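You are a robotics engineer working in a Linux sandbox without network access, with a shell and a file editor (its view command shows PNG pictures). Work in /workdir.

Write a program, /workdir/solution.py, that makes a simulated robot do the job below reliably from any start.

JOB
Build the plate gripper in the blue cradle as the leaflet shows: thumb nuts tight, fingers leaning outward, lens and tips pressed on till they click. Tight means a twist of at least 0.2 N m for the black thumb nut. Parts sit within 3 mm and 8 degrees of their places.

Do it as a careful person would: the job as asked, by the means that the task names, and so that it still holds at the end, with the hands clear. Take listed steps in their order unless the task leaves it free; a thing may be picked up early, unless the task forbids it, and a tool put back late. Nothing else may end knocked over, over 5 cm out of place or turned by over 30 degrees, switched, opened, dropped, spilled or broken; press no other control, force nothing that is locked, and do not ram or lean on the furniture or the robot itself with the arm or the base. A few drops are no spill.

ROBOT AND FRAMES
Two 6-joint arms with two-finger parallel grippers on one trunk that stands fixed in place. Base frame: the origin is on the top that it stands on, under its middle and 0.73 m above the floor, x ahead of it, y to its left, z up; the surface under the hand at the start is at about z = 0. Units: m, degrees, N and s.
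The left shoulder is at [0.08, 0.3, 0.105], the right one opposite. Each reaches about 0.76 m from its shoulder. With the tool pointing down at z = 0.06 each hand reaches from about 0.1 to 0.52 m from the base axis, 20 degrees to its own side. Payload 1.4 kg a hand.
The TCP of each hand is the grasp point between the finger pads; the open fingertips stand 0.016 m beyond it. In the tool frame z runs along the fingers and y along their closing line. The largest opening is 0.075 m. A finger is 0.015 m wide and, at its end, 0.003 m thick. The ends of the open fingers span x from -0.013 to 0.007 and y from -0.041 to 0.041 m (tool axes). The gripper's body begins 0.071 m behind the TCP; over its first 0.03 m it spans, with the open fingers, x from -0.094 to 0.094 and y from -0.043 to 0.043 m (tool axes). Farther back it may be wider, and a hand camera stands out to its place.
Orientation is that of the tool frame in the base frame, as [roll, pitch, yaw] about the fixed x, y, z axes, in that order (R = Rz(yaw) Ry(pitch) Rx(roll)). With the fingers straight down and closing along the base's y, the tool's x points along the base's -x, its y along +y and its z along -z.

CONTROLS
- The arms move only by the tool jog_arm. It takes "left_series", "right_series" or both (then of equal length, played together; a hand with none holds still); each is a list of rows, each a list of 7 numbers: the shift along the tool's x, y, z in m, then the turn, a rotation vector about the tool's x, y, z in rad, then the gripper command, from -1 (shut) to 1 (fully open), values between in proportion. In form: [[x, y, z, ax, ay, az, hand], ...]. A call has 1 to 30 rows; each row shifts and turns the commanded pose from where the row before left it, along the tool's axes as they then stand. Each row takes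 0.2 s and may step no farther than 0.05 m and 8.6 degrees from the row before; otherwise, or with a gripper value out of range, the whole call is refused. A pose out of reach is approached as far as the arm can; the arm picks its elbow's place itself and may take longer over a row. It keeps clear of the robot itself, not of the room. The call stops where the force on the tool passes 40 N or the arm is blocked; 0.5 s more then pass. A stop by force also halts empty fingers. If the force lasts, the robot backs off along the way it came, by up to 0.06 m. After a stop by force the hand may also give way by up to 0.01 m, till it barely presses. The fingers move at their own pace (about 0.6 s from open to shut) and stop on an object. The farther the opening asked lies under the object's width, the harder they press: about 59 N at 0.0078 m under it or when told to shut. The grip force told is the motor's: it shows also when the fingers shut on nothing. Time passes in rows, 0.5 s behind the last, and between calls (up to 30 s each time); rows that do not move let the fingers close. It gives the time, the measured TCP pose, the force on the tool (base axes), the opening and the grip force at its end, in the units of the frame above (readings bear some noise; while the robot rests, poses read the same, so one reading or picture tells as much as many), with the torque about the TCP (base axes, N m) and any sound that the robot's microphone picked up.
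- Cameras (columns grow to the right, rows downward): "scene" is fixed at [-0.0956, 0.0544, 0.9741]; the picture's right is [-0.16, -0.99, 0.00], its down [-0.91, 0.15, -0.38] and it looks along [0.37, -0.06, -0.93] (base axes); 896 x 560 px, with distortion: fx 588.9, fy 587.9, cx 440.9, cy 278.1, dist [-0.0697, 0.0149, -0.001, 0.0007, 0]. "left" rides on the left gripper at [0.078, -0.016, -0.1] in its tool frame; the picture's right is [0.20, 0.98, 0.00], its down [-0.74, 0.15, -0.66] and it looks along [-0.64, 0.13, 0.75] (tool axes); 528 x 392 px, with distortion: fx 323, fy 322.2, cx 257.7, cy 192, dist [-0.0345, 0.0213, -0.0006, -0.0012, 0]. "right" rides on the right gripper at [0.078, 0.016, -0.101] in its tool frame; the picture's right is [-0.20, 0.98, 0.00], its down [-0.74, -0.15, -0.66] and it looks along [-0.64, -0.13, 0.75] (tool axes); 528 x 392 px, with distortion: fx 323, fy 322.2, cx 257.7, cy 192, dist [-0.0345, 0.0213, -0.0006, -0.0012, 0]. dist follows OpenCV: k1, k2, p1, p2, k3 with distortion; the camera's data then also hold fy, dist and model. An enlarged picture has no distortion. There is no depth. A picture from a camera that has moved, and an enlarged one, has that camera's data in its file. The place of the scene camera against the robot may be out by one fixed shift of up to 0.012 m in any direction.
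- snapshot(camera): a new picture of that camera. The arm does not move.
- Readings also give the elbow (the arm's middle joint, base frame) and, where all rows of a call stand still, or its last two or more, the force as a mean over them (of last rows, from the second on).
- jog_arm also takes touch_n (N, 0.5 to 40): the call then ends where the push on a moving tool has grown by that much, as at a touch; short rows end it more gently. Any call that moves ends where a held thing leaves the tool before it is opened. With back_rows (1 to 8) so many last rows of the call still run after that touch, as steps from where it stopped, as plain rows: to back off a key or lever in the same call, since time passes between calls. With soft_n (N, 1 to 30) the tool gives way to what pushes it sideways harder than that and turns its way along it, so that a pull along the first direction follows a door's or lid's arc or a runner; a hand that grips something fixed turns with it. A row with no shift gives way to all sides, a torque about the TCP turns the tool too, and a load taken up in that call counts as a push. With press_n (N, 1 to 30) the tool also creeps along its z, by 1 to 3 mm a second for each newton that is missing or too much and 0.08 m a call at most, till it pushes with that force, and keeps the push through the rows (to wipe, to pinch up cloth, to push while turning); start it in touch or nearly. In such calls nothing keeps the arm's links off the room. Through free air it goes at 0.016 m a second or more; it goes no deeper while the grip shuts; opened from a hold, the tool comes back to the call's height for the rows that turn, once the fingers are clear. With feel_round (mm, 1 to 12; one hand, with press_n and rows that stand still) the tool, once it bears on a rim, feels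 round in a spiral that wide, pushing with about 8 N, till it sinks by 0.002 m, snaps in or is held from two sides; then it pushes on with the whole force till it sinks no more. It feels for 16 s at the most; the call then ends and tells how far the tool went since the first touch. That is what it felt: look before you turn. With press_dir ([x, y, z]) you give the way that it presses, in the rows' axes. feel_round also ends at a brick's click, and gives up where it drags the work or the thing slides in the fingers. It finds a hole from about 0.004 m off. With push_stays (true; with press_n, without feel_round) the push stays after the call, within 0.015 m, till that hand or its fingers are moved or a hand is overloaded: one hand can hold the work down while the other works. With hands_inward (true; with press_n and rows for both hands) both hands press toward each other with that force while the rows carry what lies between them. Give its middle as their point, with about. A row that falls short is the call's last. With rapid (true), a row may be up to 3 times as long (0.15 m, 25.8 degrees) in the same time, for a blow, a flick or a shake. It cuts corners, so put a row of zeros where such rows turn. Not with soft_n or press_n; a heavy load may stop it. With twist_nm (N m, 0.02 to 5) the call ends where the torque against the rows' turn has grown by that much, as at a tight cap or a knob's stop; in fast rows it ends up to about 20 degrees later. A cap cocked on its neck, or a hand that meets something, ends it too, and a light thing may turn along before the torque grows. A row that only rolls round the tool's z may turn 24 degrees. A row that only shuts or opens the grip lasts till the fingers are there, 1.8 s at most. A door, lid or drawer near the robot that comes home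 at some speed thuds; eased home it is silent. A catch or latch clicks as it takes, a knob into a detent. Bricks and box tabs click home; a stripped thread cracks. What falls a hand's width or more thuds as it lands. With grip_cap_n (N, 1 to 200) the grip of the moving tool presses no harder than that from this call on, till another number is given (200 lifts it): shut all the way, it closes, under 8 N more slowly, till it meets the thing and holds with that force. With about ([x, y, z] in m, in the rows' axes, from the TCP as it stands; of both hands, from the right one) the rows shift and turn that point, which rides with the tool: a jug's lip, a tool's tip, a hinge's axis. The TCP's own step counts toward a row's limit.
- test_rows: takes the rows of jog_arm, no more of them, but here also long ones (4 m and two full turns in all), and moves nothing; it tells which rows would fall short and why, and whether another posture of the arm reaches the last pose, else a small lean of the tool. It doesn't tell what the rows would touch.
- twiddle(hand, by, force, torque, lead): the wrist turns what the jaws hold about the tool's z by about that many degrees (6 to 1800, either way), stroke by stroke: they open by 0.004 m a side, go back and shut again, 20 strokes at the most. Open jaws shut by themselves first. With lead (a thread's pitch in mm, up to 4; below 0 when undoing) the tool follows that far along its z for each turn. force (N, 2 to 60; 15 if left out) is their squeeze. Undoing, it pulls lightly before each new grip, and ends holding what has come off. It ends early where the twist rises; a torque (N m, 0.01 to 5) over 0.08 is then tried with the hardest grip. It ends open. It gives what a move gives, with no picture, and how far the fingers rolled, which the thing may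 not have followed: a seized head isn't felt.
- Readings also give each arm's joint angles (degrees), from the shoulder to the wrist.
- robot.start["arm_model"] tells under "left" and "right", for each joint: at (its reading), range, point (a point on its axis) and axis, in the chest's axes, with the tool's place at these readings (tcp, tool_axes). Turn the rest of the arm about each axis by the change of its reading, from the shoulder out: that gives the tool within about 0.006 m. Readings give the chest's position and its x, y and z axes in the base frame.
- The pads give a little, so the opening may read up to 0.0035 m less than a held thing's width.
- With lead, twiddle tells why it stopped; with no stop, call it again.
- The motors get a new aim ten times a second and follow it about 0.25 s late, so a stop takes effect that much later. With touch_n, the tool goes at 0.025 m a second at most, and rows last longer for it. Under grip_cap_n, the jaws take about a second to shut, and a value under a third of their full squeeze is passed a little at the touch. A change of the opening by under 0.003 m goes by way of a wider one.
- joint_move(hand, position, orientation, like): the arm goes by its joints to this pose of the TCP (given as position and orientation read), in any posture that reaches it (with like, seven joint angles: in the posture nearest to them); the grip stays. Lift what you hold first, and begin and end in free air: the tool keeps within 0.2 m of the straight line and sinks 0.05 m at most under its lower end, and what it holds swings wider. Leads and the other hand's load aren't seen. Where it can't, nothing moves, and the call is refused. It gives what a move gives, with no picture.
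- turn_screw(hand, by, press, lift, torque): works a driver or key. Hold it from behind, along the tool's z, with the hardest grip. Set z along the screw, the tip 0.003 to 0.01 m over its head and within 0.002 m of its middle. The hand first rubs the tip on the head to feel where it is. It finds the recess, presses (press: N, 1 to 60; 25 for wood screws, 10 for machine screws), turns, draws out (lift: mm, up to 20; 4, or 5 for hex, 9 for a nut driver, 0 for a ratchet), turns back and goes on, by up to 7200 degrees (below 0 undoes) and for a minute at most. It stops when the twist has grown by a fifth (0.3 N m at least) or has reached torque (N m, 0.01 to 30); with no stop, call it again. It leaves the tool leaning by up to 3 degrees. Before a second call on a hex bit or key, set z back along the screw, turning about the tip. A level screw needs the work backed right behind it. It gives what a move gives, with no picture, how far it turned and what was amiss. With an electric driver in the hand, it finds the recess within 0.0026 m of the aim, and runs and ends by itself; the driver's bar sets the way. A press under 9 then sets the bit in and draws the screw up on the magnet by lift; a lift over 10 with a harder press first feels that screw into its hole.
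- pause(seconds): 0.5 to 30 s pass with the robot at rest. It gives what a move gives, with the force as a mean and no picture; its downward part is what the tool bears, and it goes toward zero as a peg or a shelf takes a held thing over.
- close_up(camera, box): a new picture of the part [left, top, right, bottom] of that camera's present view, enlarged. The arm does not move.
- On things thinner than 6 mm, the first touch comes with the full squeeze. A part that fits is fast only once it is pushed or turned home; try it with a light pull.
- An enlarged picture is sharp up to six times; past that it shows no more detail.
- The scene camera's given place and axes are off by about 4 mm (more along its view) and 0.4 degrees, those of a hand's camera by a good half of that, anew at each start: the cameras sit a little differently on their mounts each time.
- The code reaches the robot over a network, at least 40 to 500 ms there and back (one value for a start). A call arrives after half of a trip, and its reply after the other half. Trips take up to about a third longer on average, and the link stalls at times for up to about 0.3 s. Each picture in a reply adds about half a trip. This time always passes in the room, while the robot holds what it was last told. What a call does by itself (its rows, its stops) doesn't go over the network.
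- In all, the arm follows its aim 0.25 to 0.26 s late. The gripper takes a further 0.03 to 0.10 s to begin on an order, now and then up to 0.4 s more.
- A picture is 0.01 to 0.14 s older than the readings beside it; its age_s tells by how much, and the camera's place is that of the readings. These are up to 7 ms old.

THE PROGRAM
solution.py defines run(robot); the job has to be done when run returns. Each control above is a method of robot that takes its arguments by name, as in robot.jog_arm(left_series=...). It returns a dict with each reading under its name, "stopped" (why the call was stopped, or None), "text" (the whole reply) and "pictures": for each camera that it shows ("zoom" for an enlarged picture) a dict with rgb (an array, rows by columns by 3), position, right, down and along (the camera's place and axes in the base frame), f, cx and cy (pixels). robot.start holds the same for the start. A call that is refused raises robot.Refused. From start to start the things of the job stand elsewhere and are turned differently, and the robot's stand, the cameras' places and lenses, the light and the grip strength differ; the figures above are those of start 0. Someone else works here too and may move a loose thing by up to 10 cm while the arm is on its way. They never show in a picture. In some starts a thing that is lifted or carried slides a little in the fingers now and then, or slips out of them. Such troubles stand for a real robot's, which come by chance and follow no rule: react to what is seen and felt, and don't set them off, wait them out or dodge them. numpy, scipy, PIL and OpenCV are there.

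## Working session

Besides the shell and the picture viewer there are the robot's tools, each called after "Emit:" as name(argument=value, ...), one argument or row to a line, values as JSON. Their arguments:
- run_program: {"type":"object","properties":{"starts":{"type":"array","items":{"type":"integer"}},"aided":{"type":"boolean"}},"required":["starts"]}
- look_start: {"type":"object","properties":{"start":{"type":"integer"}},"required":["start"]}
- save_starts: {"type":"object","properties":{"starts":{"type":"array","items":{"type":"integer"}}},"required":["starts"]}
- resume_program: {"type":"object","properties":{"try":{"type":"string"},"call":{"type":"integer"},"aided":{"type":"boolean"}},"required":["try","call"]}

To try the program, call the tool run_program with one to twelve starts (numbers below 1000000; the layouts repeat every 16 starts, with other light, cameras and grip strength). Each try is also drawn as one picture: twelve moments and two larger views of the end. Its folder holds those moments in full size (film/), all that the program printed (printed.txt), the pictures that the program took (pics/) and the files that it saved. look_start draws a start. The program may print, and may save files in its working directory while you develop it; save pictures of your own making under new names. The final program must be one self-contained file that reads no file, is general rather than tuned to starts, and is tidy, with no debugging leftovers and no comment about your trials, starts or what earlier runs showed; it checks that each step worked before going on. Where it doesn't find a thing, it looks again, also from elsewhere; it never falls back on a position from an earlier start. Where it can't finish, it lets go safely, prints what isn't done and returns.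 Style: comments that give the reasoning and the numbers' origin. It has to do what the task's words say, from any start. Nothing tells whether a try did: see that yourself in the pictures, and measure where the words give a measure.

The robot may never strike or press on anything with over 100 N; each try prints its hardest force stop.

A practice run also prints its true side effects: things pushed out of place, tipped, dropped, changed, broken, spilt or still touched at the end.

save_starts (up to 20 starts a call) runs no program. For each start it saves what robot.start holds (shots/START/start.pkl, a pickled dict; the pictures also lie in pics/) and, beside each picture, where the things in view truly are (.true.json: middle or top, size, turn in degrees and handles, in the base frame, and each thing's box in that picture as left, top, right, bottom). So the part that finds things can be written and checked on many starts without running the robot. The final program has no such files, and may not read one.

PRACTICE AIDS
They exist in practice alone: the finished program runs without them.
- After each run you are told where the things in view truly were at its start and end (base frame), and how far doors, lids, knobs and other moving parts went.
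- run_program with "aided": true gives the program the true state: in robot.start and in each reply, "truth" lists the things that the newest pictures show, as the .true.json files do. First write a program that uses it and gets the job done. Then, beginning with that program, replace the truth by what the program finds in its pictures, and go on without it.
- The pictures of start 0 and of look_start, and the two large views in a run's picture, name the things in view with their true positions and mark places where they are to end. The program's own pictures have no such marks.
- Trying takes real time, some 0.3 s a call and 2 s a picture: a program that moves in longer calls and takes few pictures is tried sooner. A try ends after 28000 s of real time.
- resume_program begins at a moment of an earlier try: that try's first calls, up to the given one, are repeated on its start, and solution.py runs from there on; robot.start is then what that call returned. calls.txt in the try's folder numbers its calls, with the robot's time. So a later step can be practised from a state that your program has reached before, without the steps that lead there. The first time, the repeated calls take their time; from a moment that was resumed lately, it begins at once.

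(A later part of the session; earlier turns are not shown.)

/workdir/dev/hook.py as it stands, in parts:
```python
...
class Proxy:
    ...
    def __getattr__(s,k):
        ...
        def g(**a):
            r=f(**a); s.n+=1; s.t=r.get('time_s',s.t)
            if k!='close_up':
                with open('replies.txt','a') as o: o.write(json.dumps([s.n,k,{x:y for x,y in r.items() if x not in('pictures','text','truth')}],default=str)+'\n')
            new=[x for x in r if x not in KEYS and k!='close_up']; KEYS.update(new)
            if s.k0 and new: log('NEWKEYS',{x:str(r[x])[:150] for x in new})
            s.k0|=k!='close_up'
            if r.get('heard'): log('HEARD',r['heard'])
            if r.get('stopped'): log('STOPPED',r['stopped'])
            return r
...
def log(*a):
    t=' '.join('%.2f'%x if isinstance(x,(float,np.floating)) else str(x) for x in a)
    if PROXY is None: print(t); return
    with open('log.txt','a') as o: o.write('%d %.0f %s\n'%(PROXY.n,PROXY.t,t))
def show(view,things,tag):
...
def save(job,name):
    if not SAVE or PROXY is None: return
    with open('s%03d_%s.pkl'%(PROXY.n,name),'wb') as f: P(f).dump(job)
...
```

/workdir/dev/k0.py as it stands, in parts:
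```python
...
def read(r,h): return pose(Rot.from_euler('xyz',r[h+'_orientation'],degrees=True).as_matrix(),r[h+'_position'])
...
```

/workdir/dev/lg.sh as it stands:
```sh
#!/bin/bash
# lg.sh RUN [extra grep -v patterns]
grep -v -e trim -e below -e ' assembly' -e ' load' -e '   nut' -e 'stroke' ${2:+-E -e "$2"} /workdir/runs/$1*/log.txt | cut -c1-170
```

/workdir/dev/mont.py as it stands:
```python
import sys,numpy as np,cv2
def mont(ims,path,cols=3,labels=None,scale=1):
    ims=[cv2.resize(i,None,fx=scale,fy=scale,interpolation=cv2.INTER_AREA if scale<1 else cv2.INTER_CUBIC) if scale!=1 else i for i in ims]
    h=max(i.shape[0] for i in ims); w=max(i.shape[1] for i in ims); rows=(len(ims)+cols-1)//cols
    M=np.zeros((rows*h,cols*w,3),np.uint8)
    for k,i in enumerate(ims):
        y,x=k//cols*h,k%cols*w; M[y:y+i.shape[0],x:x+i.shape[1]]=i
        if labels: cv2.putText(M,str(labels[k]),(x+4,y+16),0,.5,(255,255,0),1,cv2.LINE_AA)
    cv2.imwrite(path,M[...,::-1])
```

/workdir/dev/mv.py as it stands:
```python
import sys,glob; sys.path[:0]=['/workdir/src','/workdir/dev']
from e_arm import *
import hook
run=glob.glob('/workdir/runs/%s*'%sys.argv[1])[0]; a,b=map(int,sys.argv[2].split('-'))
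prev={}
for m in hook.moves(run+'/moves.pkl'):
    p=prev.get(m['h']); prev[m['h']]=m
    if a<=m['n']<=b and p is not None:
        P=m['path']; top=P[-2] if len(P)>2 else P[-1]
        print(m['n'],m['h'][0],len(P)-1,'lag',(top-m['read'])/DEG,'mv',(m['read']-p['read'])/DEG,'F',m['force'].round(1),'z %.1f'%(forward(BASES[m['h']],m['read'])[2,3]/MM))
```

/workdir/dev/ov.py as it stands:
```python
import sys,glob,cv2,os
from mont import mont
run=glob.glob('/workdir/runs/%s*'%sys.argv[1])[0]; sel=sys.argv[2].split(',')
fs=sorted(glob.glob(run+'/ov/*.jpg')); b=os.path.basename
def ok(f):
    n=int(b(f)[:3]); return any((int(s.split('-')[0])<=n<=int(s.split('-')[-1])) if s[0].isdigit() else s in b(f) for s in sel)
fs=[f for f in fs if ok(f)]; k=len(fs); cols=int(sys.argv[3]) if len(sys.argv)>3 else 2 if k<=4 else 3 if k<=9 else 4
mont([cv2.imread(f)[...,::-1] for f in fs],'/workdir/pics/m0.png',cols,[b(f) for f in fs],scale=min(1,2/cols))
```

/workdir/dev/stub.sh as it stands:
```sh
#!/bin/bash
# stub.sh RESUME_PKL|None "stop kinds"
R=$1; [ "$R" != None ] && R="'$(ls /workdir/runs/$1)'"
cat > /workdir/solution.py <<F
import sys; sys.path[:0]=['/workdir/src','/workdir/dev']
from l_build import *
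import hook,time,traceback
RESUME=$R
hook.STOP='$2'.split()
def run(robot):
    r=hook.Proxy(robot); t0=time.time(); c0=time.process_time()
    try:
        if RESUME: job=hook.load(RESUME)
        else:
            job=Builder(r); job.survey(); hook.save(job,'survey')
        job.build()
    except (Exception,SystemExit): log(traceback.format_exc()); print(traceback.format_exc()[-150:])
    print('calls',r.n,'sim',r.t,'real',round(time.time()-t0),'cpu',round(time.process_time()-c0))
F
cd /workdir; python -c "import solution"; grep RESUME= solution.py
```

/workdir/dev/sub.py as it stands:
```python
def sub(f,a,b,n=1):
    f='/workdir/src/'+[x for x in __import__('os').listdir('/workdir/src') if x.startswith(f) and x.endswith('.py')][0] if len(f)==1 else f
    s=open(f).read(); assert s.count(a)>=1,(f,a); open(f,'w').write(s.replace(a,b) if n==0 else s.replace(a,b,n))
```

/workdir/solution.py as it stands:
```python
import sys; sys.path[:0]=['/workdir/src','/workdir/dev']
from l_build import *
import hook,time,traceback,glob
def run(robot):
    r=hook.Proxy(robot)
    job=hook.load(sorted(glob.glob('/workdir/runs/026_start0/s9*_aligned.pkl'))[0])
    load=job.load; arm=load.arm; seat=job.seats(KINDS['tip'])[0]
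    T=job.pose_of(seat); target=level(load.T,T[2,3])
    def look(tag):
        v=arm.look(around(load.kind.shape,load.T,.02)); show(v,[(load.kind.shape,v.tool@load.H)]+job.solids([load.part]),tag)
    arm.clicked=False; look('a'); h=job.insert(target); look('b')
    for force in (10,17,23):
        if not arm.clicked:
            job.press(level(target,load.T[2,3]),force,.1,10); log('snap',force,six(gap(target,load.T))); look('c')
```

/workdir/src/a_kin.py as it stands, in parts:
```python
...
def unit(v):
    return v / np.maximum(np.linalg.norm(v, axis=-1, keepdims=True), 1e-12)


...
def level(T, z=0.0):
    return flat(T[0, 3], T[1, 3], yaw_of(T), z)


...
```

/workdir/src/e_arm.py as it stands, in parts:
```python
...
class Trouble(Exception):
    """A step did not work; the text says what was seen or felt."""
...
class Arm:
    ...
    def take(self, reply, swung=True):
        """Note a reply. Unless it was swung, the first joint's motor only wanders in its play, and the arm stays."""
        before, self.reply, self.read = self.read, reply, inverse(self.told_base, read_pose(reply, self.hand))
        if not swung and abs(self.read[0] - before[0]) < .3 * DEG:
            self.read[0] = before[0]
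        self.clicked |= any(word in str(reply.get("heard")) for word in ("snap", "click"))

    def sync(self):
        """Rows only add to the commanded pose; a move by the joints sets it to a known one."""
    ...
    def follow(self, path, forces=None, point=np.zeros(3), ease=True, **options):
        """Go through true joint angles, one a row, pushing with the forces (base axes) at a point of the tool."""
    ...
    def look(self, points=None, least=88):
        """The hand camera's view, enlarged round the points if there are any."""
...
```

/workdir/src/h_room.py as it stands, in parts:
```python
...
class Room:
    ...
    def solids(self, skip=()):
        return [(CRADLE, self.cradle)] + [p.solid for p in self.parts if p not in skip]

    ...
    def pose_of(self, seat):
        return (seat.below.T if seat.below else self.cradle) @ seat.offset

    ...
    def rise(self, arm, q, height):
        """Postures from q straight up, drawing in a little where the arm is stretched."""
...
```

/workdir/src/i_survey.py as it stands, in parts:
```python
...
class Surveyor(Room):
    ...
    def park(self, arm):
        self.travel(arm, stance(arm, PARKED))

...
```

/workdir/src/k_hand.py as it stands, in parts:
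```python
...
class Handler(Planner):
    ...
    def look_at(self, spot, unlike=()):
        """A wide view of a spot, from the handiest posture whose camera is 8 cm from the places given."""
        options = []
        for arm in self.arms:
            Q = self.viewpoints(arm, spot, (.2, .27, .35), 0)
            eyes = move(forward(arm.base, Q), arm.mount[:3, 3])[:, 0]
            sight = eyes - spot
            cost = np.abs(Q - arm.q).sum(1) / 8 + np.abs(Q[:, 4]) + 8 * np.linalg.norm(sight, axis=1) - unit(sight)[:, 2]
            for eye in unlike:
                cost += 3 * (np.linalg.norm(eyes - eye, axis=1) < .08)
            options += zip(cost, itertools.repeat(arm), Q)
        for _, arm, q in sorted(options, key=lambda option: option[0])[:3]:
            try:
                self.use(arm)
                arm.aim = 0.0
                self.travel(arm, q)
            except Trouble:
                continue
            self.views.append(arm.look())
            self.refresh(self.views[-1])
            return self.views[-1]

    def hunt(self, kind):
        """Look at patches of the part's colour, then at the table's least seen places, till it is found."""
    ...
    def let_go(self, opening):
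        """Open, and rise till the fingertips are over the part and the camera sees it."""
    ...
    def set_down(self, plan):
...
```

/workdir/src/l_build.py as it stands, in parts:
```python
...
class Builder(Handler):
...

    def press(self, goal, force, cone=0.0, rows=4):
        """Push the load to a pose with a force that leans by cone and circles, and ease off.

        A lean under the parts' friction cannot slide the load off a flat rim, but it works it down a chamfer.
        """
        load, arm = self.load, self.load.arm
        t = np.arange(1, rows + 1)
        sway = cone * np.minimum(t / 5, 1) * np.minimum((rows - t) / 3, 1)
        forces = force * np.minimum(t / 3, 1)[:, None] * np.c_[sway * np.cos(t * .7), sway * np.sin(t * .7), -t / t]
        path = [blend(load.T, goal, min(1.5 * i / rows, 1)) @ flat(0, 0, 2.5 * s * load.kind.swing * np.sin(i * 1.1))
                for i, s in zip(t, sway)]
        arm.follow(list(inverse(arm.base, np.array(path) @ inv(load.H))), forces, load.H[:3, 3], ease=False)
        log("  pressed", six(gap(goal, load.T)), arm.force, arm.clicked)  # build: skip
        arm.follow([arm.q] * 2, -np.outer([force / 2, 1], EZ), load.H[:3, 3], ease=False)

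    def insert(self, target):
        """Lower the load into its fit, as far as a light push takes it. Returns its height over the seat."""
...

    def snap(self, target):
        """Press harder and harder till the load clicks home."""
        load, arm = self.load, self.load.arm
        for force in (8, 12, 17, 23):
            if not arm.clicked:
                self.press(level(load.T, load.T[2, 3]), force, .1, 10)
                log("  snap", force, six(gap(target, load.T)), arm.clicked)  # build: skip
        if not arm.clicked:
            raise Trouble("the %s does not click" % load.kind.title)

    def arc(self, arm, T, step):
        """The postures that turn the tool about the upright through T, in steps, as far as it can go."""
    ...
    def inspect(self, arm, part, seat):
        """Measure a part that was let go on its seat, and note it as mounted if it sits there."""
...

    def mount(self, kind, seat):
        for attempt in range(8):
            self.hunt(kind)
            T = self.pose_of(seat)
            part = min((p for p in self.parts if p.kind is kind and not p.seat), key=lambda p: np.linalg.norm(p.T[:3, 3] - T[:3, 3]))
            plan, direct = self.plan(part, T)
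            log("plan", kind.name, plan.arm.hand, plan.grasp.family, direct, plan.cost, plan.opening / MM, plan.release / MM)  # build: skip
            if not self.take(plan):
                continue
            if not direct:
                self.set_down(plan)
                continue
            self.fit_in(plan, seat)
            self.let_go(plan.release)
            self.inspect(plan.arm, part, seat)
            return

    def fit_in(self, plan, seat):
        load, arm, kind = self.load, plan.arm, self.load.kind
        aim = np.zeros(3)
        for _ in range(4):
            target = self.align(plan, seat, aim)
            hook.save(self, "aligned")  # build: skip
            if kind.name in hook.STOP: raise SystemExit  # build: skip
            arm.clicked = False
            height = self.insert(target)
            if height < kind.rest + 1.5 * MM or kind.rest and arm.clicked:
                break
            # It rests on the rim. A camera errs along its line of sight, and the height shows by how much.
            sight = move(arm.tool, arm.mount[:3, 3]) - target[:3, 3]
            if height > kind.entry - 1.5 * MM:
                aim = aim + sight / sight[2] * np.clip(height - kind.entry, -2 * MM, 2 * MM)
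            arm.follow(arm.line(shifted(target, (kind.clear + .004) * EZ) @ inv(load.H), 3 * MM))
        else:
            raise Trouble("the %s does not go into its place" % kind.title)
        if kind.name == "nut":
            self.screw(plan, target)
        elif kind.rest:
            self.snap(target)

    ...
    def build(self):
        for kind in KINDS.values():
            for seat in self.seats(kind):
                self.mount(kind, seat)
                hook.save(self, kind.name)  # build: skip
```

Emit:
resume_program(
  try="026_start0",
  call=901,
)

```text
start 0: the program ran to its end; ended at 1908 s after 11 calls; force stops 0; side effects: grip tip0 is still touched; picture: runs/028_start0/film.png
truly, at the start (base frame, m): drive motor middle [0.193, 0.126, 0.025], turned -164.0 degrees; gripper housing middle [0.323, 0.263, 0.02], turned -22.0 degrees; crank disc middle [0.406, 0.086, 0.008], turned 112.0 degrees; gripper cover middle [0.38, -0.088, 0.014], turned -82.0 degrees; jaw slider middle [0.472, -0.058, 0.017], turned -112.0 degrees; gripper finger middle [0.384, -0.281, 0.032], turned 104.0 degrees; jaw slider middle [0.386, -0.221, 0.017], turned -98.0 degrees; gripper finger middle [0.219, -0.21, 0.032], turned 161.0 degrees; lamp lens middle [0.18, -0.316, 0.009], turned 111.0 degrees; black thumb nut middle [0.322, 0.062, 0.008], turned -141.0 degrees; finger tip middle [0.359, -0.383, 0.009], turned -60.0 degrees; black thumb nut middle [0.441, -0.275, 0.008], turned 70.0 degrees; finger tip middle [0.505, -0.144, 0.009], turned -67.0 degrees; leaflet middle [0.634, -0.12, 0.133], turned -90.0 degrees
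truly, at the end (base frame, m): gripper housing middle [0.295, -0.12, 0.062], turned -90.0 degrees; gripper cover middle [0.295, -0.12, 0.08], turned -90.0 degrees; jaw slider middle [0.295, -0.144, 0.076], turned -91.0 degrees; gripper finger middle [0.294, -0.159, 0.113], turned -91.0 degrees; jaw slider middle [0.294, -0.096, 0.076], turned 90.0 degrees; gripper finger middle [0.294, -0.083, 0.112], turned 90.0 degrees; lamp lens middle [0.295, -0.12, 0.095], turned -177.0 degrees; black thumb nut middle [0.295, -0.042, 0.081], turned -173.0 degrees; finger tip middle [0.294, -0.172, 0.141], turned -15.0 degrees; black thumb nut middle [0.295, -0.198, 0.081], turned 55.0 degrees; finger tip middle [0.294, -0.074, 0.143], turned -35.0 degrees; leaflet middle [0.634, -0.12, 0.133], turned -90.0 degrees
```

```bash
cd /workdir; dev/lg.sh 028; cd dev; python ov.py 028 900-999 3
```

```text
903 1890   dipped [ 0.4  -0.15  9.34 -0.29  0.89  0.12] [-1.8  0.   0. ] False
904 1896   pressed [-2.93  0.19 -4.59  0.03  0.74 -0.89] [1.4 1.9 2. ] False
905 1897   coned [-3.27  0.37  4.64  0.03  0.78 -0.82] [ 0.4 -0.5  0.7] False
907 1901   pressed [ 1.68 -5.11 -3.25 -1.08 -0.    0.08] [ 0.2  0.2 11.2] False
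908 1902 snap 10 [ 1.51 -4.31  1.56 -0.86 -0.1   0.06]
910 1906 NEWKEYS {'heard': 'snap'}
910 1906 HEARD snap
910 1906   pressed [ 2.27 -5.22 -4.17 -1.17 -0.29  0.22] [ 2.  -1.2 13.2] True
911 1907 snap 17 [ 2.31 -3.4  -1.82 -0.81 -0.57  0.26]
```

View /workdir/pics/m0.png

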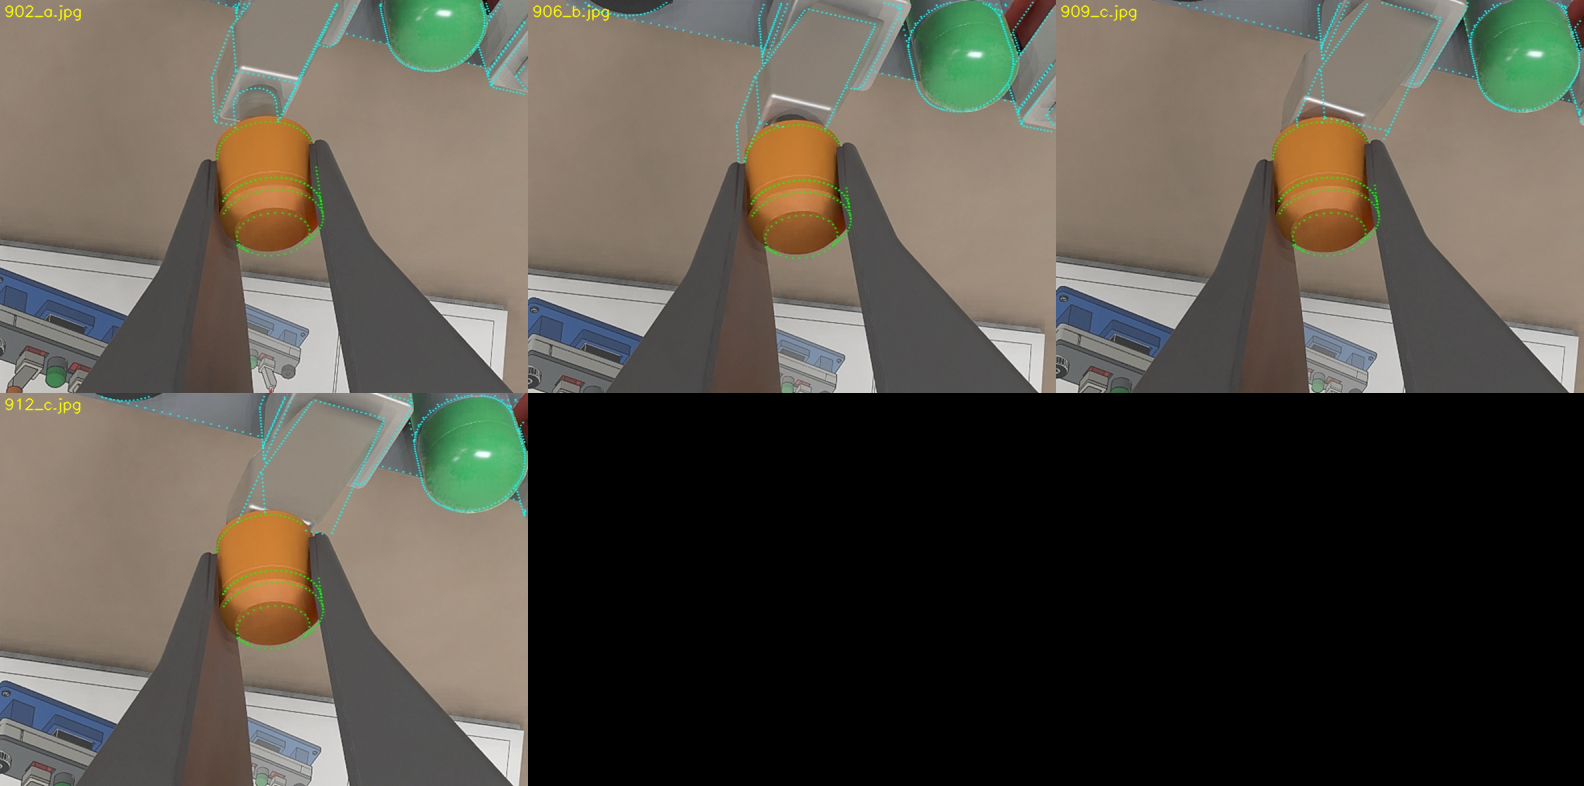

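```bash
cd /workdir; python - <<'E'
import sys; sys.path.insert(0,'dev')
from sub import sub
sub('l','''    def press(self, goal, force, cone=0.0, rows=4):''','''    def press(self, goal, force, cone=0.0, rows=4, way=-EZ):''')
sub('l','''np.c_[sway * np.cos(t * .7), sway * np.sin(t * .7), -t / t]''','''(way + np.c_[np.cos(t * .7), np.sin(t * .7), 0 * t] * sway[:, None])''')
sub('l','''-np.outer([force / 2, 1], EZ), load.H''','''np.outer([force / 2, 1], way), load.H''')
sub('l','''    def snap(self, target):
        """Press harder and harder till the load clicks home."""
        load, arm = self.load, self.load.arm
        for force in (8, 12, 17, 23):
            if not arm.clicked:
                self.press(level(load.T, load.T[2, 3]), force, .1, 10)
''','''    def snap(self, target, seat):
        """Press harder and harder till the load clicks home.

        A finger sits loosely and tips over under a push beside its foot, so the push aims at the foot.
        """
        load, arm = self.load, self.load.arm
        way = unit((seat.below.T - self.pose_of(seat))[:3, 3] * [.7, .7, 1])
        for force in (11, 17, 23, 29):
            if not arm.clicked:
                self.press(level(target, load.T[2, 3]), force, .1, 10, way)
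''')
sub('l','''            raise Trouble("the %s does not click" % load.kind.title)
''','''            raise Trouble("the %s does not click" % load.kind.title)
        self.press(target, 2)
''')
sub('l','self.snap(target)','self.snap(target, seat)')
s=open('src/l_build.py').read()
a=s.index('    def mount(self, kind, seat):'); b=s.index('    def fit_in(')
s=s[:a]+'''    def mount(self, kind, seat):
        """One go at filling a seat; True if a part now sits there."""
        self.hunt(kind)
        T = self.pose_of(seat)
        part = min((p for p in self.parts if p.kind is kind and not p.seat), key=lambda p: np.linalg.norm(p.T[:3, 3] - T[:3, 3]))
        plan, direct = self.plan(part, T)
        log("plan", kind.name, plan.arm.hand, plan.grasp.family, direct, plan.cost, plan.opening / MM, plan.release / MM)  # build: skip
        if not self.take(plan):
            return False
        if not direct:
            self.set_down(plan)
            return False
        self.fit_in(plan, seat)
        self.let_go(plan.release)
        log("INSPECTED", self.inspect(plan.arm, part, seat))  # build: skip
        return True

    def recover(self):
        load = self.load
        if load:
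            arm = load.arm
            spot = load.T[:3, 3] * [1, 1, 0]
            log("recover", load.kind.name, load.T[:3, 3], arm.width / MM)  # build: skip
            show(arm.look(), [(load.kind.shape, load.T)], "recover")  # build: skip
            if arm.width > .004:
                raise SystemExit
            self.load, arm.weight = None, 0.0
            self.parts.remove(load.part)
            arm.sync()
            arm.follow(self.rise(arm, arm.q, .06))
            show(self.look_at(spot), self.solids(), "lost")  # build: skip
        for arm in self.arms:
            if not arm.synced:
                arm.sync()
                arm.follow(self.rise(arm, arm.q, .04))

'''+s[b:]
s=s.replace('''                self.mount(kind, seat)
                hook.save''','''                for attempt in range(10):
                    try:
                        if self.mount(kind, seat):
                            break
                    except Trouble as trouble:
                        log("TROUBLE", trouble)  # build: skip
                        hook.save(self, "trouble")  # build: skip
                        if "not to be found" in str(trouble) or "neither" in str(trouble): raise  # build: skip
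                        self.recover()
                else:
                    raise Trouble("the %s is not mounted" % kind.title)
                hook.save''')
s+='''        for arm in self.arms:
            self.park(arm)
'''
open('src/l_build.py','w').write(s)
sub('k','''            self.views.append(arm.look())
''','''            self.views.append(arm.look())
            show(self.views[-1], self.solids(), "lookat")  # build: skip
''')
h=open('dev/hook.py').read()
h=h.replace("if r.get('stopped'): log('STOPPED',r['stopped'])","if r.get('stopped'): log('STOPPED',r['stopped'][:110])")
open('dev/hook.py','w').write(h)
E
cat dev/sub.py; sed -i 's/print(.calls.,r.n,/import resource; print("MB",resource.getrusage(0).ru_maxrss>>10,"calls",r.n,/' dev/stub.sh; dev/stub.sh None none; ls -la runs/026_start0/s916_tip.pkl
```

```text
def sub(f,a,b,n=1):
    f='/workdir/src/'+[x for x in __import__('os').listdir('/workdir/src') if x.startswith(f) and x.endswith('.py')][0] if len(f)==1 else f
    s=open(f).read(); assert s.count(a)>=1,(f,a); open(f,'w').write(s.replace(a,b) if n==0 else s.replace(a,b,n))
RESUME=None
-rw-r--r-- 1 agent agent 7531935 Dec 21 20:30 runs/026_start0/s916_tip.pkl
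```

Emit:
run_program(
  starts=[1,2,4,5,6,7],
)

```text
start 1: the program ran to its end; ended at 1115 s after 459 calls; force stops 0; side effects: none; picture: runs/029_start1/film.png
truly, at the start (base frame, m): gripper housing middle [0.4, 0.023, 0.02], turned 88.0 degrees; crank disc middle [0.497, 0.185, 0.008], turned 143.0 degrees; gripper cover middle [0.388, -0.178, 0.014], turned 19.0 degrees; jaw slider middle [0.477, -0.346, 0.017], turned -33.0 degrees; gripper finger middle [0.321, -0.412, 0.032], turned 99.0 degrees; jaw slider middle [0.305, 0.13, 0.017], turned 152.0 degrees; gripper finger middle [0.168, -0.127, 0.032], turned -137.0 degrees; lamp lens middle [0.252, -0.213, 0.009], turned -130.0 degrees; black thumb nut middle [0.131, 0.198, 0.008], turned 5.0 degrees; finger tip middle [0.54, -0.33, 0.009], turned -148.0 degrees; black thumb nut middle [0.374, 0.355, 0.008], turned -105.0 degrees; finger tip middle [0.169, -0.229, 0.009], turned -159.0 degrees; leaflet middle [0.634, -0.02, 0.133], turned -90.0 degrees
truly, at the end (base frame, m): drive motor middle [0.295, -0.02, 0.033], turned -90.0 degrees; gripper housing middle [0.295, -0.02, 0.062], turned 90.0 degrees; crank disc middle [0.295, -0.019, 0.058], turned 90.0 degrees; gripper cover middle [0.295, -0.02, 0.08], turned 90.0 degrees; jaw slider middle [0.295, -0.042, 0.076], turned -90.0 degrees; gripper finger middle [0.321, -0.412, 0.032], turned 99.0 degrees; jaw slider middle [0.295, 0.005, 0.076], turned 90.0 degrees; gripper finger middle [0.168, -0.127, 0.032], turned -137.0 degrees; lamp lens middle [0.252, -0.213, 0.009], turned -130.0 degrees; black thumb nut middle [0.295, 0.058, 0.081], turned -52.0 degrees; finger tip middle [0.54, -0.33, 0.009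], turned -148.0 degrees; black thumb nut middle [0.295, -0.098, 0.083], turned -167.0 degrees; finger tip middle [0.169, -0.229, 0.009], turned -159.0 degrees; leaflet middle [0.634, -0.02, 0.133], turned -90.0 degrees; tool module middle [0.26, -0.721, 0.021], turned -84.0 degrees; solvent bottle middle [0.445, -0.64, 0.036], turned -90.0 degrees
.holding(path[-1]) + self.lag(0) if ease else None, **options)
                                          ~~~~^^^^
IndexError: list index out of range

MB 466 calls 459 sim 1114.7 real 1720 cpu 110

start 2: the program ran to its end; ended at 1245 s after 521 calls; force stops 0; side effects: none; picture: runs/029_start2/film.png
truly, at the start (base frame, m): drive motor middle [0.35, 0.172, 0.025], turned -131.0 degrees; gripper housing middle [0.408, -0.06, 0.02], turned 98.0 degrees; crank disc middle [0.178, 0.299, 0.008], turned -153.0 degrees; gripper cover middle [0.171, -0.222, 0.014], turned -92.0 degrees; jaw slider middle [0.485, 0.218, 0.017], turned 148.0 degrees; gripper finger middle [0.306, -0.233, 0.032], turned 8.0 degrees; jaw slider middle [0.179, -0.065, 0.017], turned -59.0 degrees; gripper finger middle [0.404, -0.258, 0.032], turned 127.0 degrees; lamp lens middle [0.414, -0.333, 0.009], turned 53.0 degrees; black thumb nut middle [0.488, 0.083, 0.008], turned -117.0 degrees; finger tip middle [0.47, -0.214, 0.009], turned 108.0 degrees; black thumb nut middle [0.181, 0.028, 0.008], turned -28.0 degrees; finger tip middle [0.232, -0.125, 0.009], turned 113.0 degrees; leaflet middle [0.634, -0.02, 0.133], turned -90.0 degrees
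truly, at the end (base frame, m): drive motor middle [0.295, -0.02, 0.033], turned 90.0 degrees; gripper housing middle [0.295, -0.02, 0.062], turned 90.0 degrees; gripper cover middle [0.295, -0.02, 0.08], turned -90.0 degrees; jaw slider middle [0.295, -0.043, 0.076], turned -90.0 degrees; gripper finger middle [0.306, -0.233, 0.032], turned 8.0 degrees; jaw slider middle [0.295, 0.004, 0.076], turned 90.0 degrees; gripper finger middle [0.404, -0.258, 0.032], turned 127.0 degrees; lamp lens middle [0.414, -0.333, 0.009], turned 53.0 degrees; black thumb nut middle [0.295, -0.098, 0.081], turned 12.0 degrees; finger tip middle [0.47, -0.214, 0.009], turned 108.0 degrees; black thumb nut middle [0.295, 0.058, 0.081], turned -43.0 degrees; level probe middle [0.405, -0.64, 0.03], turned -90.0 degrees; leaflet middle [0.634, -0.02, 0.133], turned -90.0 degrees; tool module middle [0.26, -0.721, 0.021], turned -84.0 degrees; solvent bottle middle [0.445, -0.64, 0.036], turned -90.0 degrees; heat module middle [0.455, -0.724, 0.021], turned -94.0 degrees
.py", line 275, in build
    self.recover()
    ~~~~~~~~~~~~^^
  File "/workdir/src/l_build.py", line 225, in recover
    raise SystemExit
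SystemExit

MB 492 calls 521 sim 1243.4 real 1881 cpu 141

start 4: the program ran to its end; ended at 342 s after 158 calls; force stops 0; side effects: none; picture: runs/029_start4/film.png
truly, at the start (base frame, m): drive motor middle [0.213, 0.162, 0.025], turned -176.0 degrees; gripper housing middle [0.184, 0.077, 0.02], turned -167.0 degrees; crank disc middle [0.141, 0.289, 0.008], turned -113.0 degrees; gripper cover middle [0.264, -0.307, 0.014], turned 147.0 degrees; jaw slider middle [0.358, -0.061, 0.017], turned 152.0 degrees; gripper finger middle [0.274, -0.125, 0.032], turned 43.0 degrees; jaw slider middle [0.333, 0.099, 0.017], turned -115.0 degrees; gripper finger middle [0.104, -0.159, 0.032], turned 176.0 degrees; black thumb nut middle [0.282, 0.183, 0.008], turned 17.0 degrees; finger tip middle [0.414, -0.347, 0.009], turned 68.0 degrees; black thumb nut middle [-0.004, 0.167, 0.008], turned -159.0 degrees; finger tip middle [0.023, -0.121, 0.009], turned -161.0 degrees; leaflet middle [0.525, -0.06, 0.133], turned -92.0 degrees; solvent bottle middle [0.345, -0.69, 0.036], turned -90.0 degrees; level probe middle [0.305, -0.69, 0.03], turned -90.0 degrees; teach pin middle [0.265, -0.69, 0.03], turned -90.0 degrees
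truly, at the end (base frame, m): drive motor middle [0.195, -0.07, 0.033], turned 91.0 degrees; gripper housing middle [0.195, -0.07, 0.062], turned -90.0 degrees; crank disc middle [0.141, 0.289, 0.008], turned -113.0 degrees; gripper cover middle [0.264, -0.307, 0.014], turned 147.0 degrees; jaw slider middle [0.358, -0.061, 0.017], turned 152.0 degrees; gripper finger middle [0.274, -0.125, 0.032], turned 43.0 degrees; jaw slider middle [0.333, 0.099, 0.017], turned -115.0 degrees; gripper finger middle [0.104, -0.159, 0.032], turned 176.0 degrees; black thumb nut middle [0.282, 0.183, 0.008], turned 17.0 degrees; finger tip middle [0.414, -0.347, 0.009], turned 68.0 degrees; black thumb nut middle [-0.004, 0.167, 0.008], turned -159.0 degrees; finger tip middle [0.023, -0.121, 0.009], turned -161.0 degrees; leaflet middle [0.525, -0.06, 0.133], turned -92.0 degrees
Q), arm.mount[:3, 3])[:, 0]
           ~~~~~~~~~~~~~~~~~~~~~~~~~~~~~~~~~~~~~~~~~~~~^^^^^^
IndexError: index 0 is out of bounds for axis 1 with size 0

MB 578 calls 158 sim 342.1 real 624 cpu 108

start 5: the program ran to its end; ended at 1429 s after 647 calls; force stops 0; side effects: none; picture: runs/029_start5/film.png
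truly, at the start (base frame, m): drive motor middle [0.356, 0.209, 0.025], turned -125.0 degrees; gripper housing middle [0.413, 0.002, 0.02], turned -121.0 degrees; crank disc middle [0.566, 0.124, 0.008], turned 26.0 degrees; gripper cover middle [0.407, -0.496, 0.014], turned -170.0 degrees; jaw slider middle [0.185, -0.052, 0.017], turned -134.0 degrees; gripper finger middle [0.154, -0.136, 0.032], turned 147.0 degrees; jaw slider middle [0.422, -0.381, 0.017], turned -118.0 degrees; gripper finger middle [0.194, -0.292, 0.032], turned 105.0 degrees; lamp lens middle [0.202, -0.236, 0.009], turned 37.0 degrees; black thumb nut middle [0.273, 0.125, 0.008], turned -105.0 degrees; finger tip middle [0.329, -0.309, 0.009], turned 170.0 degrees; black thumb nut middle [0.403, -0.175, 0.008], turned 109.0 degrees; finger tip middle [0.385, -0.289, 0.009], turned 8.0 degrees; leaflet middle [0.634, -0.17, 0.133], turned -90.0 degrees
truly, at the end (base frame, m): drive motor middle [0.295, -0.17, 0.033], turned 90.0 degrees; gripper housing middle [0.295, -0.17, 0.062], turned -90.0 degrees; crank disc middle [0.295, -0.17, 0.058], turned 90.0 degrees; gripper cover middle [0.295, -0.17, 0.08], turned -89.0 degrees; jaw slider middle [0.294, -0.147, 0.076], turned 89.0 degrees; gripper finger middle [0.294, -0.134, 0.112], turned 89.0 degrees; jaw slider middle [0.295, -0.193, 0.076], turned -90.0 degrees; gripper finger middle [0.295, -0.206, 0.112], turned -91.0 degrees; lamp lens middle [0.295, -0.17, 0.095], turned 66.0 degrees; black thumb nut middle [0.295, -0.248, 0.081], turned 133.0 degrees; finger tip middle [0.295, -0.216, 0.142], turned -162.0 degrees; black thumb nut middle [0.295, -0.092, 0.081], turned 56.0 degrees; finger tip middle [0.295, -0.124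, 0.142], turned 51.0 degrees; standard vial middle [0.285, -0.79, 0.033], turned -90.0 degrees; standard vial middle [0.325, -0.79, 0.033], turned -90.0 degrees; teach pin middle [0.365, -0.79, 0.03], turned -90.0 degrees
MB 507 calls 647 sim 1428.7 real 2353 cpu 184

start 6: the program ran to its end; ended at 1541 s after 736 calls; force stops 0; side effects: grip lens is still touched; picture: runs/029_start6/film.png
truly, at the start (base frame, m): drive motor middle [0.491, 0.243, 0.025], turned 58.0 degrees; gripper housing middle [0.256, 0.177, 0.02], turned -16.0 degrees; crank disc middle [0.414, 0.189, 0.008], turned -44.0 degrees; gripper cover middle [0.245, -0.207, 0.014], turned -18.0 degrees; jaw slider middle [0.44, -0.369, 0.017], turned -74.0 degrees; gripper finger middle [0.252, -0.331, 0.032], turned 88.0 degrees; gripper finger middle [0.593, -0.292, 0.032], turned 32.0 degrees; lamp lens middle [0.5, 0.077, 0.009], turned 111.0 degrees; black thumb nut middle [0.37, 0.084, 0.008], turned 26.0 degrees; finger tip middle [0.397, -0.169, 0.009], turned -177.0 degrees; black thumb nut middle [0.396, 0.038, 0.008], turned -88.0 degrees; finger tip middle [0.498, -0.222, 0.009], turned -17.0 degrees; level probe middle [0.405, -0.64, 0.03], turned -90.0 degrees; leaflet middle [0.634, -0.02, 0.133], turned -90.0 degrees; teach pin middle [0.365, -0.64, 0.03], turned -90.0 degrees; solvent bottle middle [0.445, -0.64, 0.036], turned -90.0 degrees
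truly, at the end (base frame, m): drive motor middle [0.295, -0.02, 0.033], turned -90.0 degrees; gripper housing middle [0.295, -0.02, 0.062], turned -90.0 degrees; crank disc middle [0.295, -0.019, 0.058], turned -90.0 degrees; gripper cover middle [0.295, -0.02, 0.08], turned 90.0 degrees; gripper finger middle [0.221, -0.063, 0.032], turned 0.0 degrees; lamp lens middle [0.295, -0.02, 0.095], turned 75.0 degrees; finger tip middle [0.397, -0.169, 0.009], turned -177.0 degrees; finger tip middle [0.498, -0.222, 0.009], turned -17.0 degrees; standard vial middle [0.285, -0.64, 0.033], turned -90.0 degrees; standard vial middle [0.325, -0.64, 0.033], turned -90.0 degrees; teach pin middle [0.365, -0.64, 0.03], turned -90.0 degrees; level probe middle [0.405, -0.64, 0.03], turned -90.0 degrees; tool module middle [0.26, -0.721, 0.021], turned -84.0 degrees; solvent bottle middle [0.445, -0.64, 0.036], turned -90.0 degrees; vial module middle [0.357, -0.723, 0.021], turned -93.0 degrees; leaflet middle [0.634, -0.02, 0.133], turned -90.0 degrees
  File "/workdir/src/l_build.py", line 277, in build
    raise Trouble("the %s is not mounted" % kind.title)
e_arm.Trouble: the finger is not mounted

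MB 455 calls 736 sim 1540.5 real 2511 cpu 206

start 7: the program ran to its end; ended at 160 s after 64 calls; force stops 0; side effects: none; picture: runs/029_start7/film.png
truly, at the start (base frame, m): drive motor middle [0.508, 0.236, 0.025], turned 105.0 degrees; gripper housing middle [0.351, 0.157, 0.02], turned -4.0 degrees; gripper cover middle [0.153, -0.067, 0.014], turned 79.0 degrees; jaw slider middle [0.463, -0.089, 0.017], turned 53.0 degrees; gripper finger middle [0.334, -0.269, 0.032], turned -74.0 degrees; jaw slider middle [0.212, 0.224, 0.017], turned 166.0 degrees; gripper finger middle [0.405, -0.387, 0.032], turned 112.0 degrees; lamp lens middle [0.483, 0.145, 0.009], turned 3.0 degrees; black thumb nut middle [0.185, 0.066, 0.008], turned -31.0 degrees; black thumb nut middle [0.458, 0.063, 0.008], turned -11.0 degrees; finger tip middle [0.318, -0.329, 0.009], turned -95.0 degrees; level probe middle [0.405, -0.64, 0.03], turned -90.0 degrees; teach pin middle [0.365, -0.64, 0.03], turned -90.0 degrees; leaflet middle [0.634, -0.02, 0.133], turned -90.0 degrees; solvent bottle middle [0.445, -0.64, 0.036], turned -90.0 degrees; standard vial middle [0.325, -0.64, 0.033], turned -90.0 degrees
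truly, at the end (base frame, m): drive motor middle [0.508, 0.236, 0.025], turned 105.0 degrees; gripper housing middle [0.351, 0.157, 0.02], turned -4.0 degrees; crank disc middle [0.134, 0.224, 0.008], turned 101.0 degrees; gripper cover middle [0.153, -0.067, 0.014], turned 79.0 degrees; jaw slider middle [0.463, -0.089, 0.017], turned 53.0 degrees; gripper finger middle [0.334, -0.269, 0.032], turned -74.0 degrees; jaw slider middle [0.212, 0.224, 0.017], turned 166.0 degrees; gripper finger middle [0.405, -0.387, 0.032], turned 112.0 degrees; lamp lens middle [0.483, 0.145, 0.009], turned 3.0 degrees; black thumb nut middle [0.185, 0.066, 0.008], turned -31.0 degrees; finger tip middle [0.366, 0.097, 0.009], turned 146.0 degrees; black thumb nut middle [0.458, 0.063, 0.008], turned -11.0 degrees; finger tip middle [0.318, -0.329, 0.009], turned -95.0 degrees; standard vial middle [0.285, -0.64, 0.033], turned -90.0 degrees; standard vial middle [0.325, -0.64, 0.033], turned -90.0 degrees; teach pin middle [0.365, -0.64, 0.03], turned -90.0 degrees
Q), arm.mount[:3, 3])[:, 0]
           ~~~~~~~~~~~~~~~~~~~~~~~~~~~~~~~~~~~~~~~~~~~~^^^^^^
IndexError: index 0 is out of bounds for axis 1 with size 0

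MB 360 calls 64 sim 159.2 real 179 cpu 34
```

```bash
cd /workdir; cat > dev/lg.sh <<'E'
#!/bin/bash
# lg.sh RUN [extra grep -v patterns]
grep -v -E "trim|below| assembly| load|   nut|stroke|${2:-zzz}" /workdir/runs/$1*/log.txt | cut -c1-170
E
for s in 1 2 4 5 6 7; do echo "== $s"; grep -E "plan|TROUB|STOPPED|HEARD|NEWK|INSPECTED F|gone|hunt|recover|File|Error" runs/029_start$s/log.txt | cut -c1-150 | sed 's/plan //' | awk '{printf "%s | ", $0} END{print ""}'; done
```

```text
== 1
62 151 motor left (0, 8, 0) True 0.13 42.00 35.00 | 89 234 housing right (0, 8, 0) True 0.20 66.00 59.00 | 116 298 disc left (0, 8, 90) True 0.34 46.00 39.00 | 140 354 slider left (0, 8, 180) True 0.06 30.00 23.00 | 165 405 slider right (1, 8, 90) True 0.23 28.00 21.00 | 170 423 slider right (1, 8, 90) True 0.23 28.00 21.00 | 203 484 cover right (0, 8, 165) True 0.02 36.00 29.00 | 206 493 cover right (0, 8, 165) True 0.02 36.00 29.00 | 239 557 nut left (0, 8, 0) True 0.02 39.00 32.00 | 346 851 NEWKEYS {'stopped in row 21 (left hand)': 'the torque grew by the amount asked; the commanded pose is now the measured one'} | 346 851 STOPPED stopped in row 21 (left hand): the torque grew by the amount asked; the commanded pose is now the measured one | 355 862 nut left (0, 24, 0) True 1.98 39.00 32.00 |   File "solution.py", line 12, in run |   File "/workdir/src/l_build.py", line 269, in build |   File "/workdir/src/l_build.py", line 212, in mount |     self.fit_in(plan, seat) |   File "/workdir/src/l_build.py", line 255, in fit_in |     self.screw(plan, target) |   File "/workdir/src/l_build.py", line 168, in screw |   File "/workdir/src/e_arm.py", line 166, in follow | IndexError: list index out of range | 
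== 2
60 148 motor left (0, 8, 0) True 0.13 42.00 35.00 | 88 232 housing right (0, 8, 0) True 0.16 66.00 59.00 | 92 247 housing right (0, 8, 0) True 0.17 66.00 59.00 | 129 321 disc left (0, 0, 90) True 0.19 46.00 39.00 | 133 338 disc left (0, 0, 90) True 1.13 37.00 39.00 | 160 389 slider left (1, 8, 270) True 0.25 28.00 21.00 | 186 444 slider left (1, 8, 90) True 0.52 28.00 21.00 | 208 493 cover right (0, 8, 90) True 0.07 36.00 29.00 | 212 506 cover right (0, 8, 90) True 0.07 36.00 29.00 | 241 564 nut left (0, 8, 0) True 0.01 39.00 32.00 | 343 856 NEWKEYS {'stopped in row 20 (left hand)': 'the torque grew by the amount asked; the commanded pose is now the measured one'} | 343 856 STOPPED stopped in row 20 (left hand): the torque grew by the amount asked; the commanded pose is now the measured one | 353 868 nut left (0, 16, 0) True 1.70 39.00 32.00 | 357 880 nut left (0, 16, 0) True 1.72 39.00 32.00 | 520 1243 TROUBLE the left hand cannot reach that far | 520 1243 recover nut [ 0.3  -0.11  0.07] 41.90 |   File "/workdir/src/l_build.py", line 269, in build |   File "/workdir/src/l_build.py", line 212, in mount |     self.fit_in(plan, seat) |   File "/workdir/src/l_build.py", line 255, in fit_in |     self.screw(plan, target) |   File "/workdir/src/l_build.py", line 176, in screw |     arm.settle(T @ plan.grasp.G, np.zeros(3), (1.5, 1.3, 2, 10), 5) |   File "/workdir/src/e_arm.py", line 203, in settle |   File "/workdir/src/e_arm.py", line 181, in line |   File "solution.py", line 12, in run |   File "/workdir/src/l_build.py", line 275, in build |     self.recover() |   File "/workdir/src/l_build.py", line 225, in recover | 
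== 4
61 137 motor left (0, 8, 0) True 0.08 42.00 35.00 | 69 181 NEWKEYS {'stopped in row 9 (left hand)': 'the held thing left the tool; the commanded pose is now the measured one'} | 69 181 STOPPED stopped in row 9 (left hand): the held thing left the tool; the commanded pose is now the measured one | 69 181 TROUBLE stopped in row 9 (left hand): the held thing left the tool; the commanded pose is now the measured one | 69 181 recover motor [0.22 0.16 0.07] 0.10 | 74 188 motor left (0, 8, 0) True 0.07 42.00 35.00 | 99 232 housing right (0, 8, 0) True 0.09 66.00 59.00 | 115 269 NEWKEYS {'stopped in row 11 (right hand)': 'the held thing left the tool; the commanded pose is now the measured one'} | 115 269 STOPPED stopped in row 11 (right hand): the held thing left the tool; the commanded pose is now the measured one | 115 269 TROUBLE stopped in row 11 (right hand): the held thing left the tool; the commanded pose is now the measured one | 115 269 recover housing [0.19 0.08 0.09] 0.00 | 120 275 housing right (0, 8, 0) True 0.10 66.00 59.00 | 158 342 hunt disc [0.15 0.28 0.01] 1 |   File "solution.py", line 12, in run |   File "/workdir/src/l_build.py", line 269, in build |   File "/workdir/src/l_build.py", line 202, in mount |     self.hunt(kind) |   File "/workdir/src/k_hand.py", line 95, in hunt |   File "/workdir/src/k_hand.py", line 61, in look_at | IndexError: index 0 is out of bounds for axis 1 with size 0 | 
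== 5
64 144 motor left (0, 24, 0) True 1.53 42.00 35.00 | 119 265 housing right (0, 8, 0) True 0.23 66.00 59.00 | 144 319 disc left (0, 24, 75) True 2.12 46.00 39.00 | 148 333 disc left (0, 24, 75) True 2.17 46.00 39.00 | 150 340 gone disc [ 0.57  0.12 -0.  ] 0.10 0.40 | 150 340 disc left (0, 32, 75) True 2.99 46.00 39.00 | 152 346 gone disc [0.58 0.12 0.01] 0.20 0.64 | 152 346 disc left (0, 32, 75) True 2.97 46.00 39.00 | 155 352 disc left (0, 24, 75) True 2.19 46.00 39.00 | 203 435 slider right (1, 8, 270) True 0.18 28.00 21.00 | 229 490 slider right (0, 8, 180) True 0.13 30.00 23.00 | 231 498 gone finger [ 0.39 -0.24 -0.  ] 0.07 0.15 | 257 541 cover right (0, 8, 150) True 0.04 36.00 29.00 | 282 591 nut right (0, 8, 0) True 0.01 39.00 32.00 | 379 846 NEWKEYS {'stopped in row 24 (right hand)': 'the torque grew by the amount asked; the commanded pose is now the measured one'} | 379 846 STOPPED stopped in row 24 (right hand): the torque grew by the amount asked; the commanded pose is now the measured on | 387 854 nut right (0, 8, 0) True 0.22 39.00 32.00 | 391 864 nut right (0, 8, 0) True 0.23 39.00 32.00 | 489 1119 NEWKEYS {'stopped in row 25 (right hand)': 'the torque grew by the amount asked; the commanded pose is now the measured one'} | 489 1119 STOPPED stopped in row 25 (right hand): the torque grew by the amount asked; the commanded pose is now the measured on | 499 1129 lens right (0, 8, 0) True 0.02 36.00 29.00 | 516 1168 NEWKEYS {'heard': 'snap'} | 516 1168 HEARD snap | 523 1176 finger right (0, 8, 0) True 0.12 38.00 31.00 | 547 1228 finger right (0, 8, 180) True 0.13 38.00 31.00 | 573 1281 tip right (0, 8, 0) True 0.02 31.00 24.00 | 611 1356 HEARD snap | 618 1364 tip right (0, 8, 0) True 0.01 31.00 24.00 | 639 1414 HEARD snap | 
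== 6
60 131 motor left (0, 8, 0) True 0.48 42.00 35.00 | 63 166 motor left (0, 8, 0) True 0.37 42.00 35.00 | 95 217 housing left (0, 8, 0) True 0.10 66.00 59.00 | 122 269 disc left (0, 8, 90) True 0.17 46.00 39.00 | 143 312 slider left (0, 8, 180) True 0.05 30.00 23.00 | 146 319 slider left (0, 8, 180) True 0.05 30.00 23.00 | 204 410 slider right (1, 8, 90) True 0.17 28.00 21.00 | 208 424 slider right (1, 8, 90) True 0.17 28.00 21.00 | 240 474 cover right (0, 8, 165) True 0.05 36.00 29.00 | 243 481 cover right (0, 8, 165) True 0.06 36.00 29.00 | 271 531 nut left (0, 8, 0) True 0.03 39.00 32.00 | 275 548 nut left (0, 8, 0) True 0.02 39.00 32.00 | 368 788 NEWKEYS {'stopped in row 20 (left hand)': 'the torque grew by the amount asked; the commanded pose is now the measured one'} | 368 788 STOPPED stopped in row 20 (left hand): the torque grew by the amount asked; the commanded pose is now the measured one | 377 797 nut right (0, 8, 0) True 0.21 39.00 32.00 | 382 816 nut right (0, 8, 0) True 0.23 39.00 32.00 | 487 1077 NEWKEYS {'stopped in row 24 (right hand)': 'the torque grew by the amount asked; the commanded pose is now the measured one'} | 487 1077 STOPPED stopped in row 24 (right hand): the torque grew by the amount asked; the commanded pose is now the measured on | 497 1087 lens left (0, 16, 0) True 0.56 36.00 29.00 | 502 1102 lens left (0, 16, 0) True 0.78 36.00 29.00 | 537 1160 NEWKEYS {'heard': 'snap'} | 537 1160 HEARD snap | 544 1167 finger right (0, 8, 0) True 0.16 38.00 31.00 | 575 1231 finger right (0, 32, 0) False 2.09 38.00 31.00 | 578 1247 finger right (0, 32, 0) False 2.11 38.00 31.00 | 594 1290 finger left (0, 16, 0) True 0.48 38.00 31.00 | 612 1331 TROUBLE the jaws came down on something beside the finger | 612 1331 finger left (0, 16, 0) True 0.49 38.00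 31.00 | 630 1361 TROUBLE the jaws came down on something beside the finger | 630 1361 finger left (0, 16, 0) True 0.49 38.00 31.00 | 647 1390 TROUBLE the jaws came down on something beside the finger | 647 1390 finger left (0, 16, 0) True 0.49 38.00 31.00 | 665 1419 TROUBLE the jaws came down on something beside the finger | 665 1419 finger left (0, 16, 0) True 0.49 38.00 31.00 | 682 1448 TROUBLE the jaws came down on something beside the finger | 682 1448 finger left (0, 16, 0) True 0.49 38.00 31.00 | 700 1478 TROUBLE the jaws came down on something beside the finger | 700 1478 finger left (0, 16, 0) True 0.49 38.00 31.00 | 718 1510 TROUBLE the jaws came down on something beside the finger | 718 1510 finger left (0, 16, 0) True 0.49 38.00 31.00 | 736 1540 TROUBLE the jaws came down on something beside the finger |   File "solution.py", line 12, in run |   File "/workdir/src/l_build.py", line 277, in build | 
== 7
62 138 hunt motor [0.06 0.18 0.03] 5 | 64 159 hunt motor [0.06 0.22 0.03] 7 |   File "solution.py", line 12, in run |   File "/workdir/src/l_build.py", line 269, in build |   File "/workdir/src/l_build.py", line 202, in mount |     self.hunt(kind) |   File "/workdir/src/k_hand.py", line 95, in hunt |   File "/workdir/src/k_hand.py", line 61, in look_at | IndexError: index 0 is out of bounds for axis 1 with size 0 | 
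```

```bash
cd /workdir; dev/lg.sh 029_start4 | sed -n '1,16p'; python dev/mv.py 029_start4 68-73; python dev/mv.py 029_start4 114-116;  cd dev; python ov.py 029_start4 recover,lost,lookat,68,114 3
```

```text
61 137 plan motor left (0, 8, 0) True 0.08 42.00 35.00
64 170 locate motor [ 1.24  0.45 -0.31  1.59  0.71 -0.11] 0.77
66 177 at grasp [ 0.54 -0.71  0.48  0.08  0.2  -0.  ] [-0.6 -0.6  0. ]
67 178 gripped 27.80 28.00 55.20
68 178 in hand [-1.1  -0.43  0.92 -0.04  0.4   0.04] 0.68
69 181 NEWKEYS {'stopped in row 9 (left hand)': 'the held thing left the tool; the commanded pose is now the measured one'}
69 181 STOPPED stopped in row 9 (left hand): the held thing left the tool; the commanded pose is now the measured one
69 181 TROUBLE stopped in row 9 (left hand): the held thing left the tool; the commanded pose is now the measured one
69 181 recover motor [0.22 0.16 0.07] 0.10
74 188 plan motor left (0, 8, 0) True 0.07 42.00 35.00
77 193 locate motor [ 0.02 -2.16 -0.15 -2.77  0.37 -0.94] 0.70
79 200 at grasp [-0.28  0.87  0.49  0.42  0.17 -0.1 ] [-0.6 -1.3 -0.1]
80 201 gripped 27.80 28.00 55.10
81 201 in hand [-0.16 -0.47  0.31 -0.15  0.47 -0.03] 0.67
85 209   off [-1.69 -1.9   4.01 -0.17  0.58 -0.08]
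89 214   off [ 0.01  0.   -1.59  0.88  0.16  0.32]
69 l 30 lag [-32.47  42.28 -45.93   1.17   8.87  62.08] mv [  0.28  -3.62 -14.59  16.98   0.     0.34] F [0.3 0.4 0.6] z 112.4
72 l 10 lag [ 0.    0.71 -1.23  0.86 -0.06 -0.38] mv [ -0.     0.87 -13.89  12.43   0.05   0.24] F [-0.2  1.  -1.1] z 170.4
73 l 8 lag [ 0.48  0.99  0.65 -0.91  1.08  0.69] mv [  4.25   6.82  14.57 -14.1    5.3    6.13] F [-0.8  0.5 -0.1] z 84.8
115 r 26 lag [  3.57 -32.75  40.94 -11.23  -8.73 -71.7 ] mv [ -0.08  -3.8  -14.83  16.98  -1.04  -3.08] F [-1.1 -4.  -1. ] z 117.9
```

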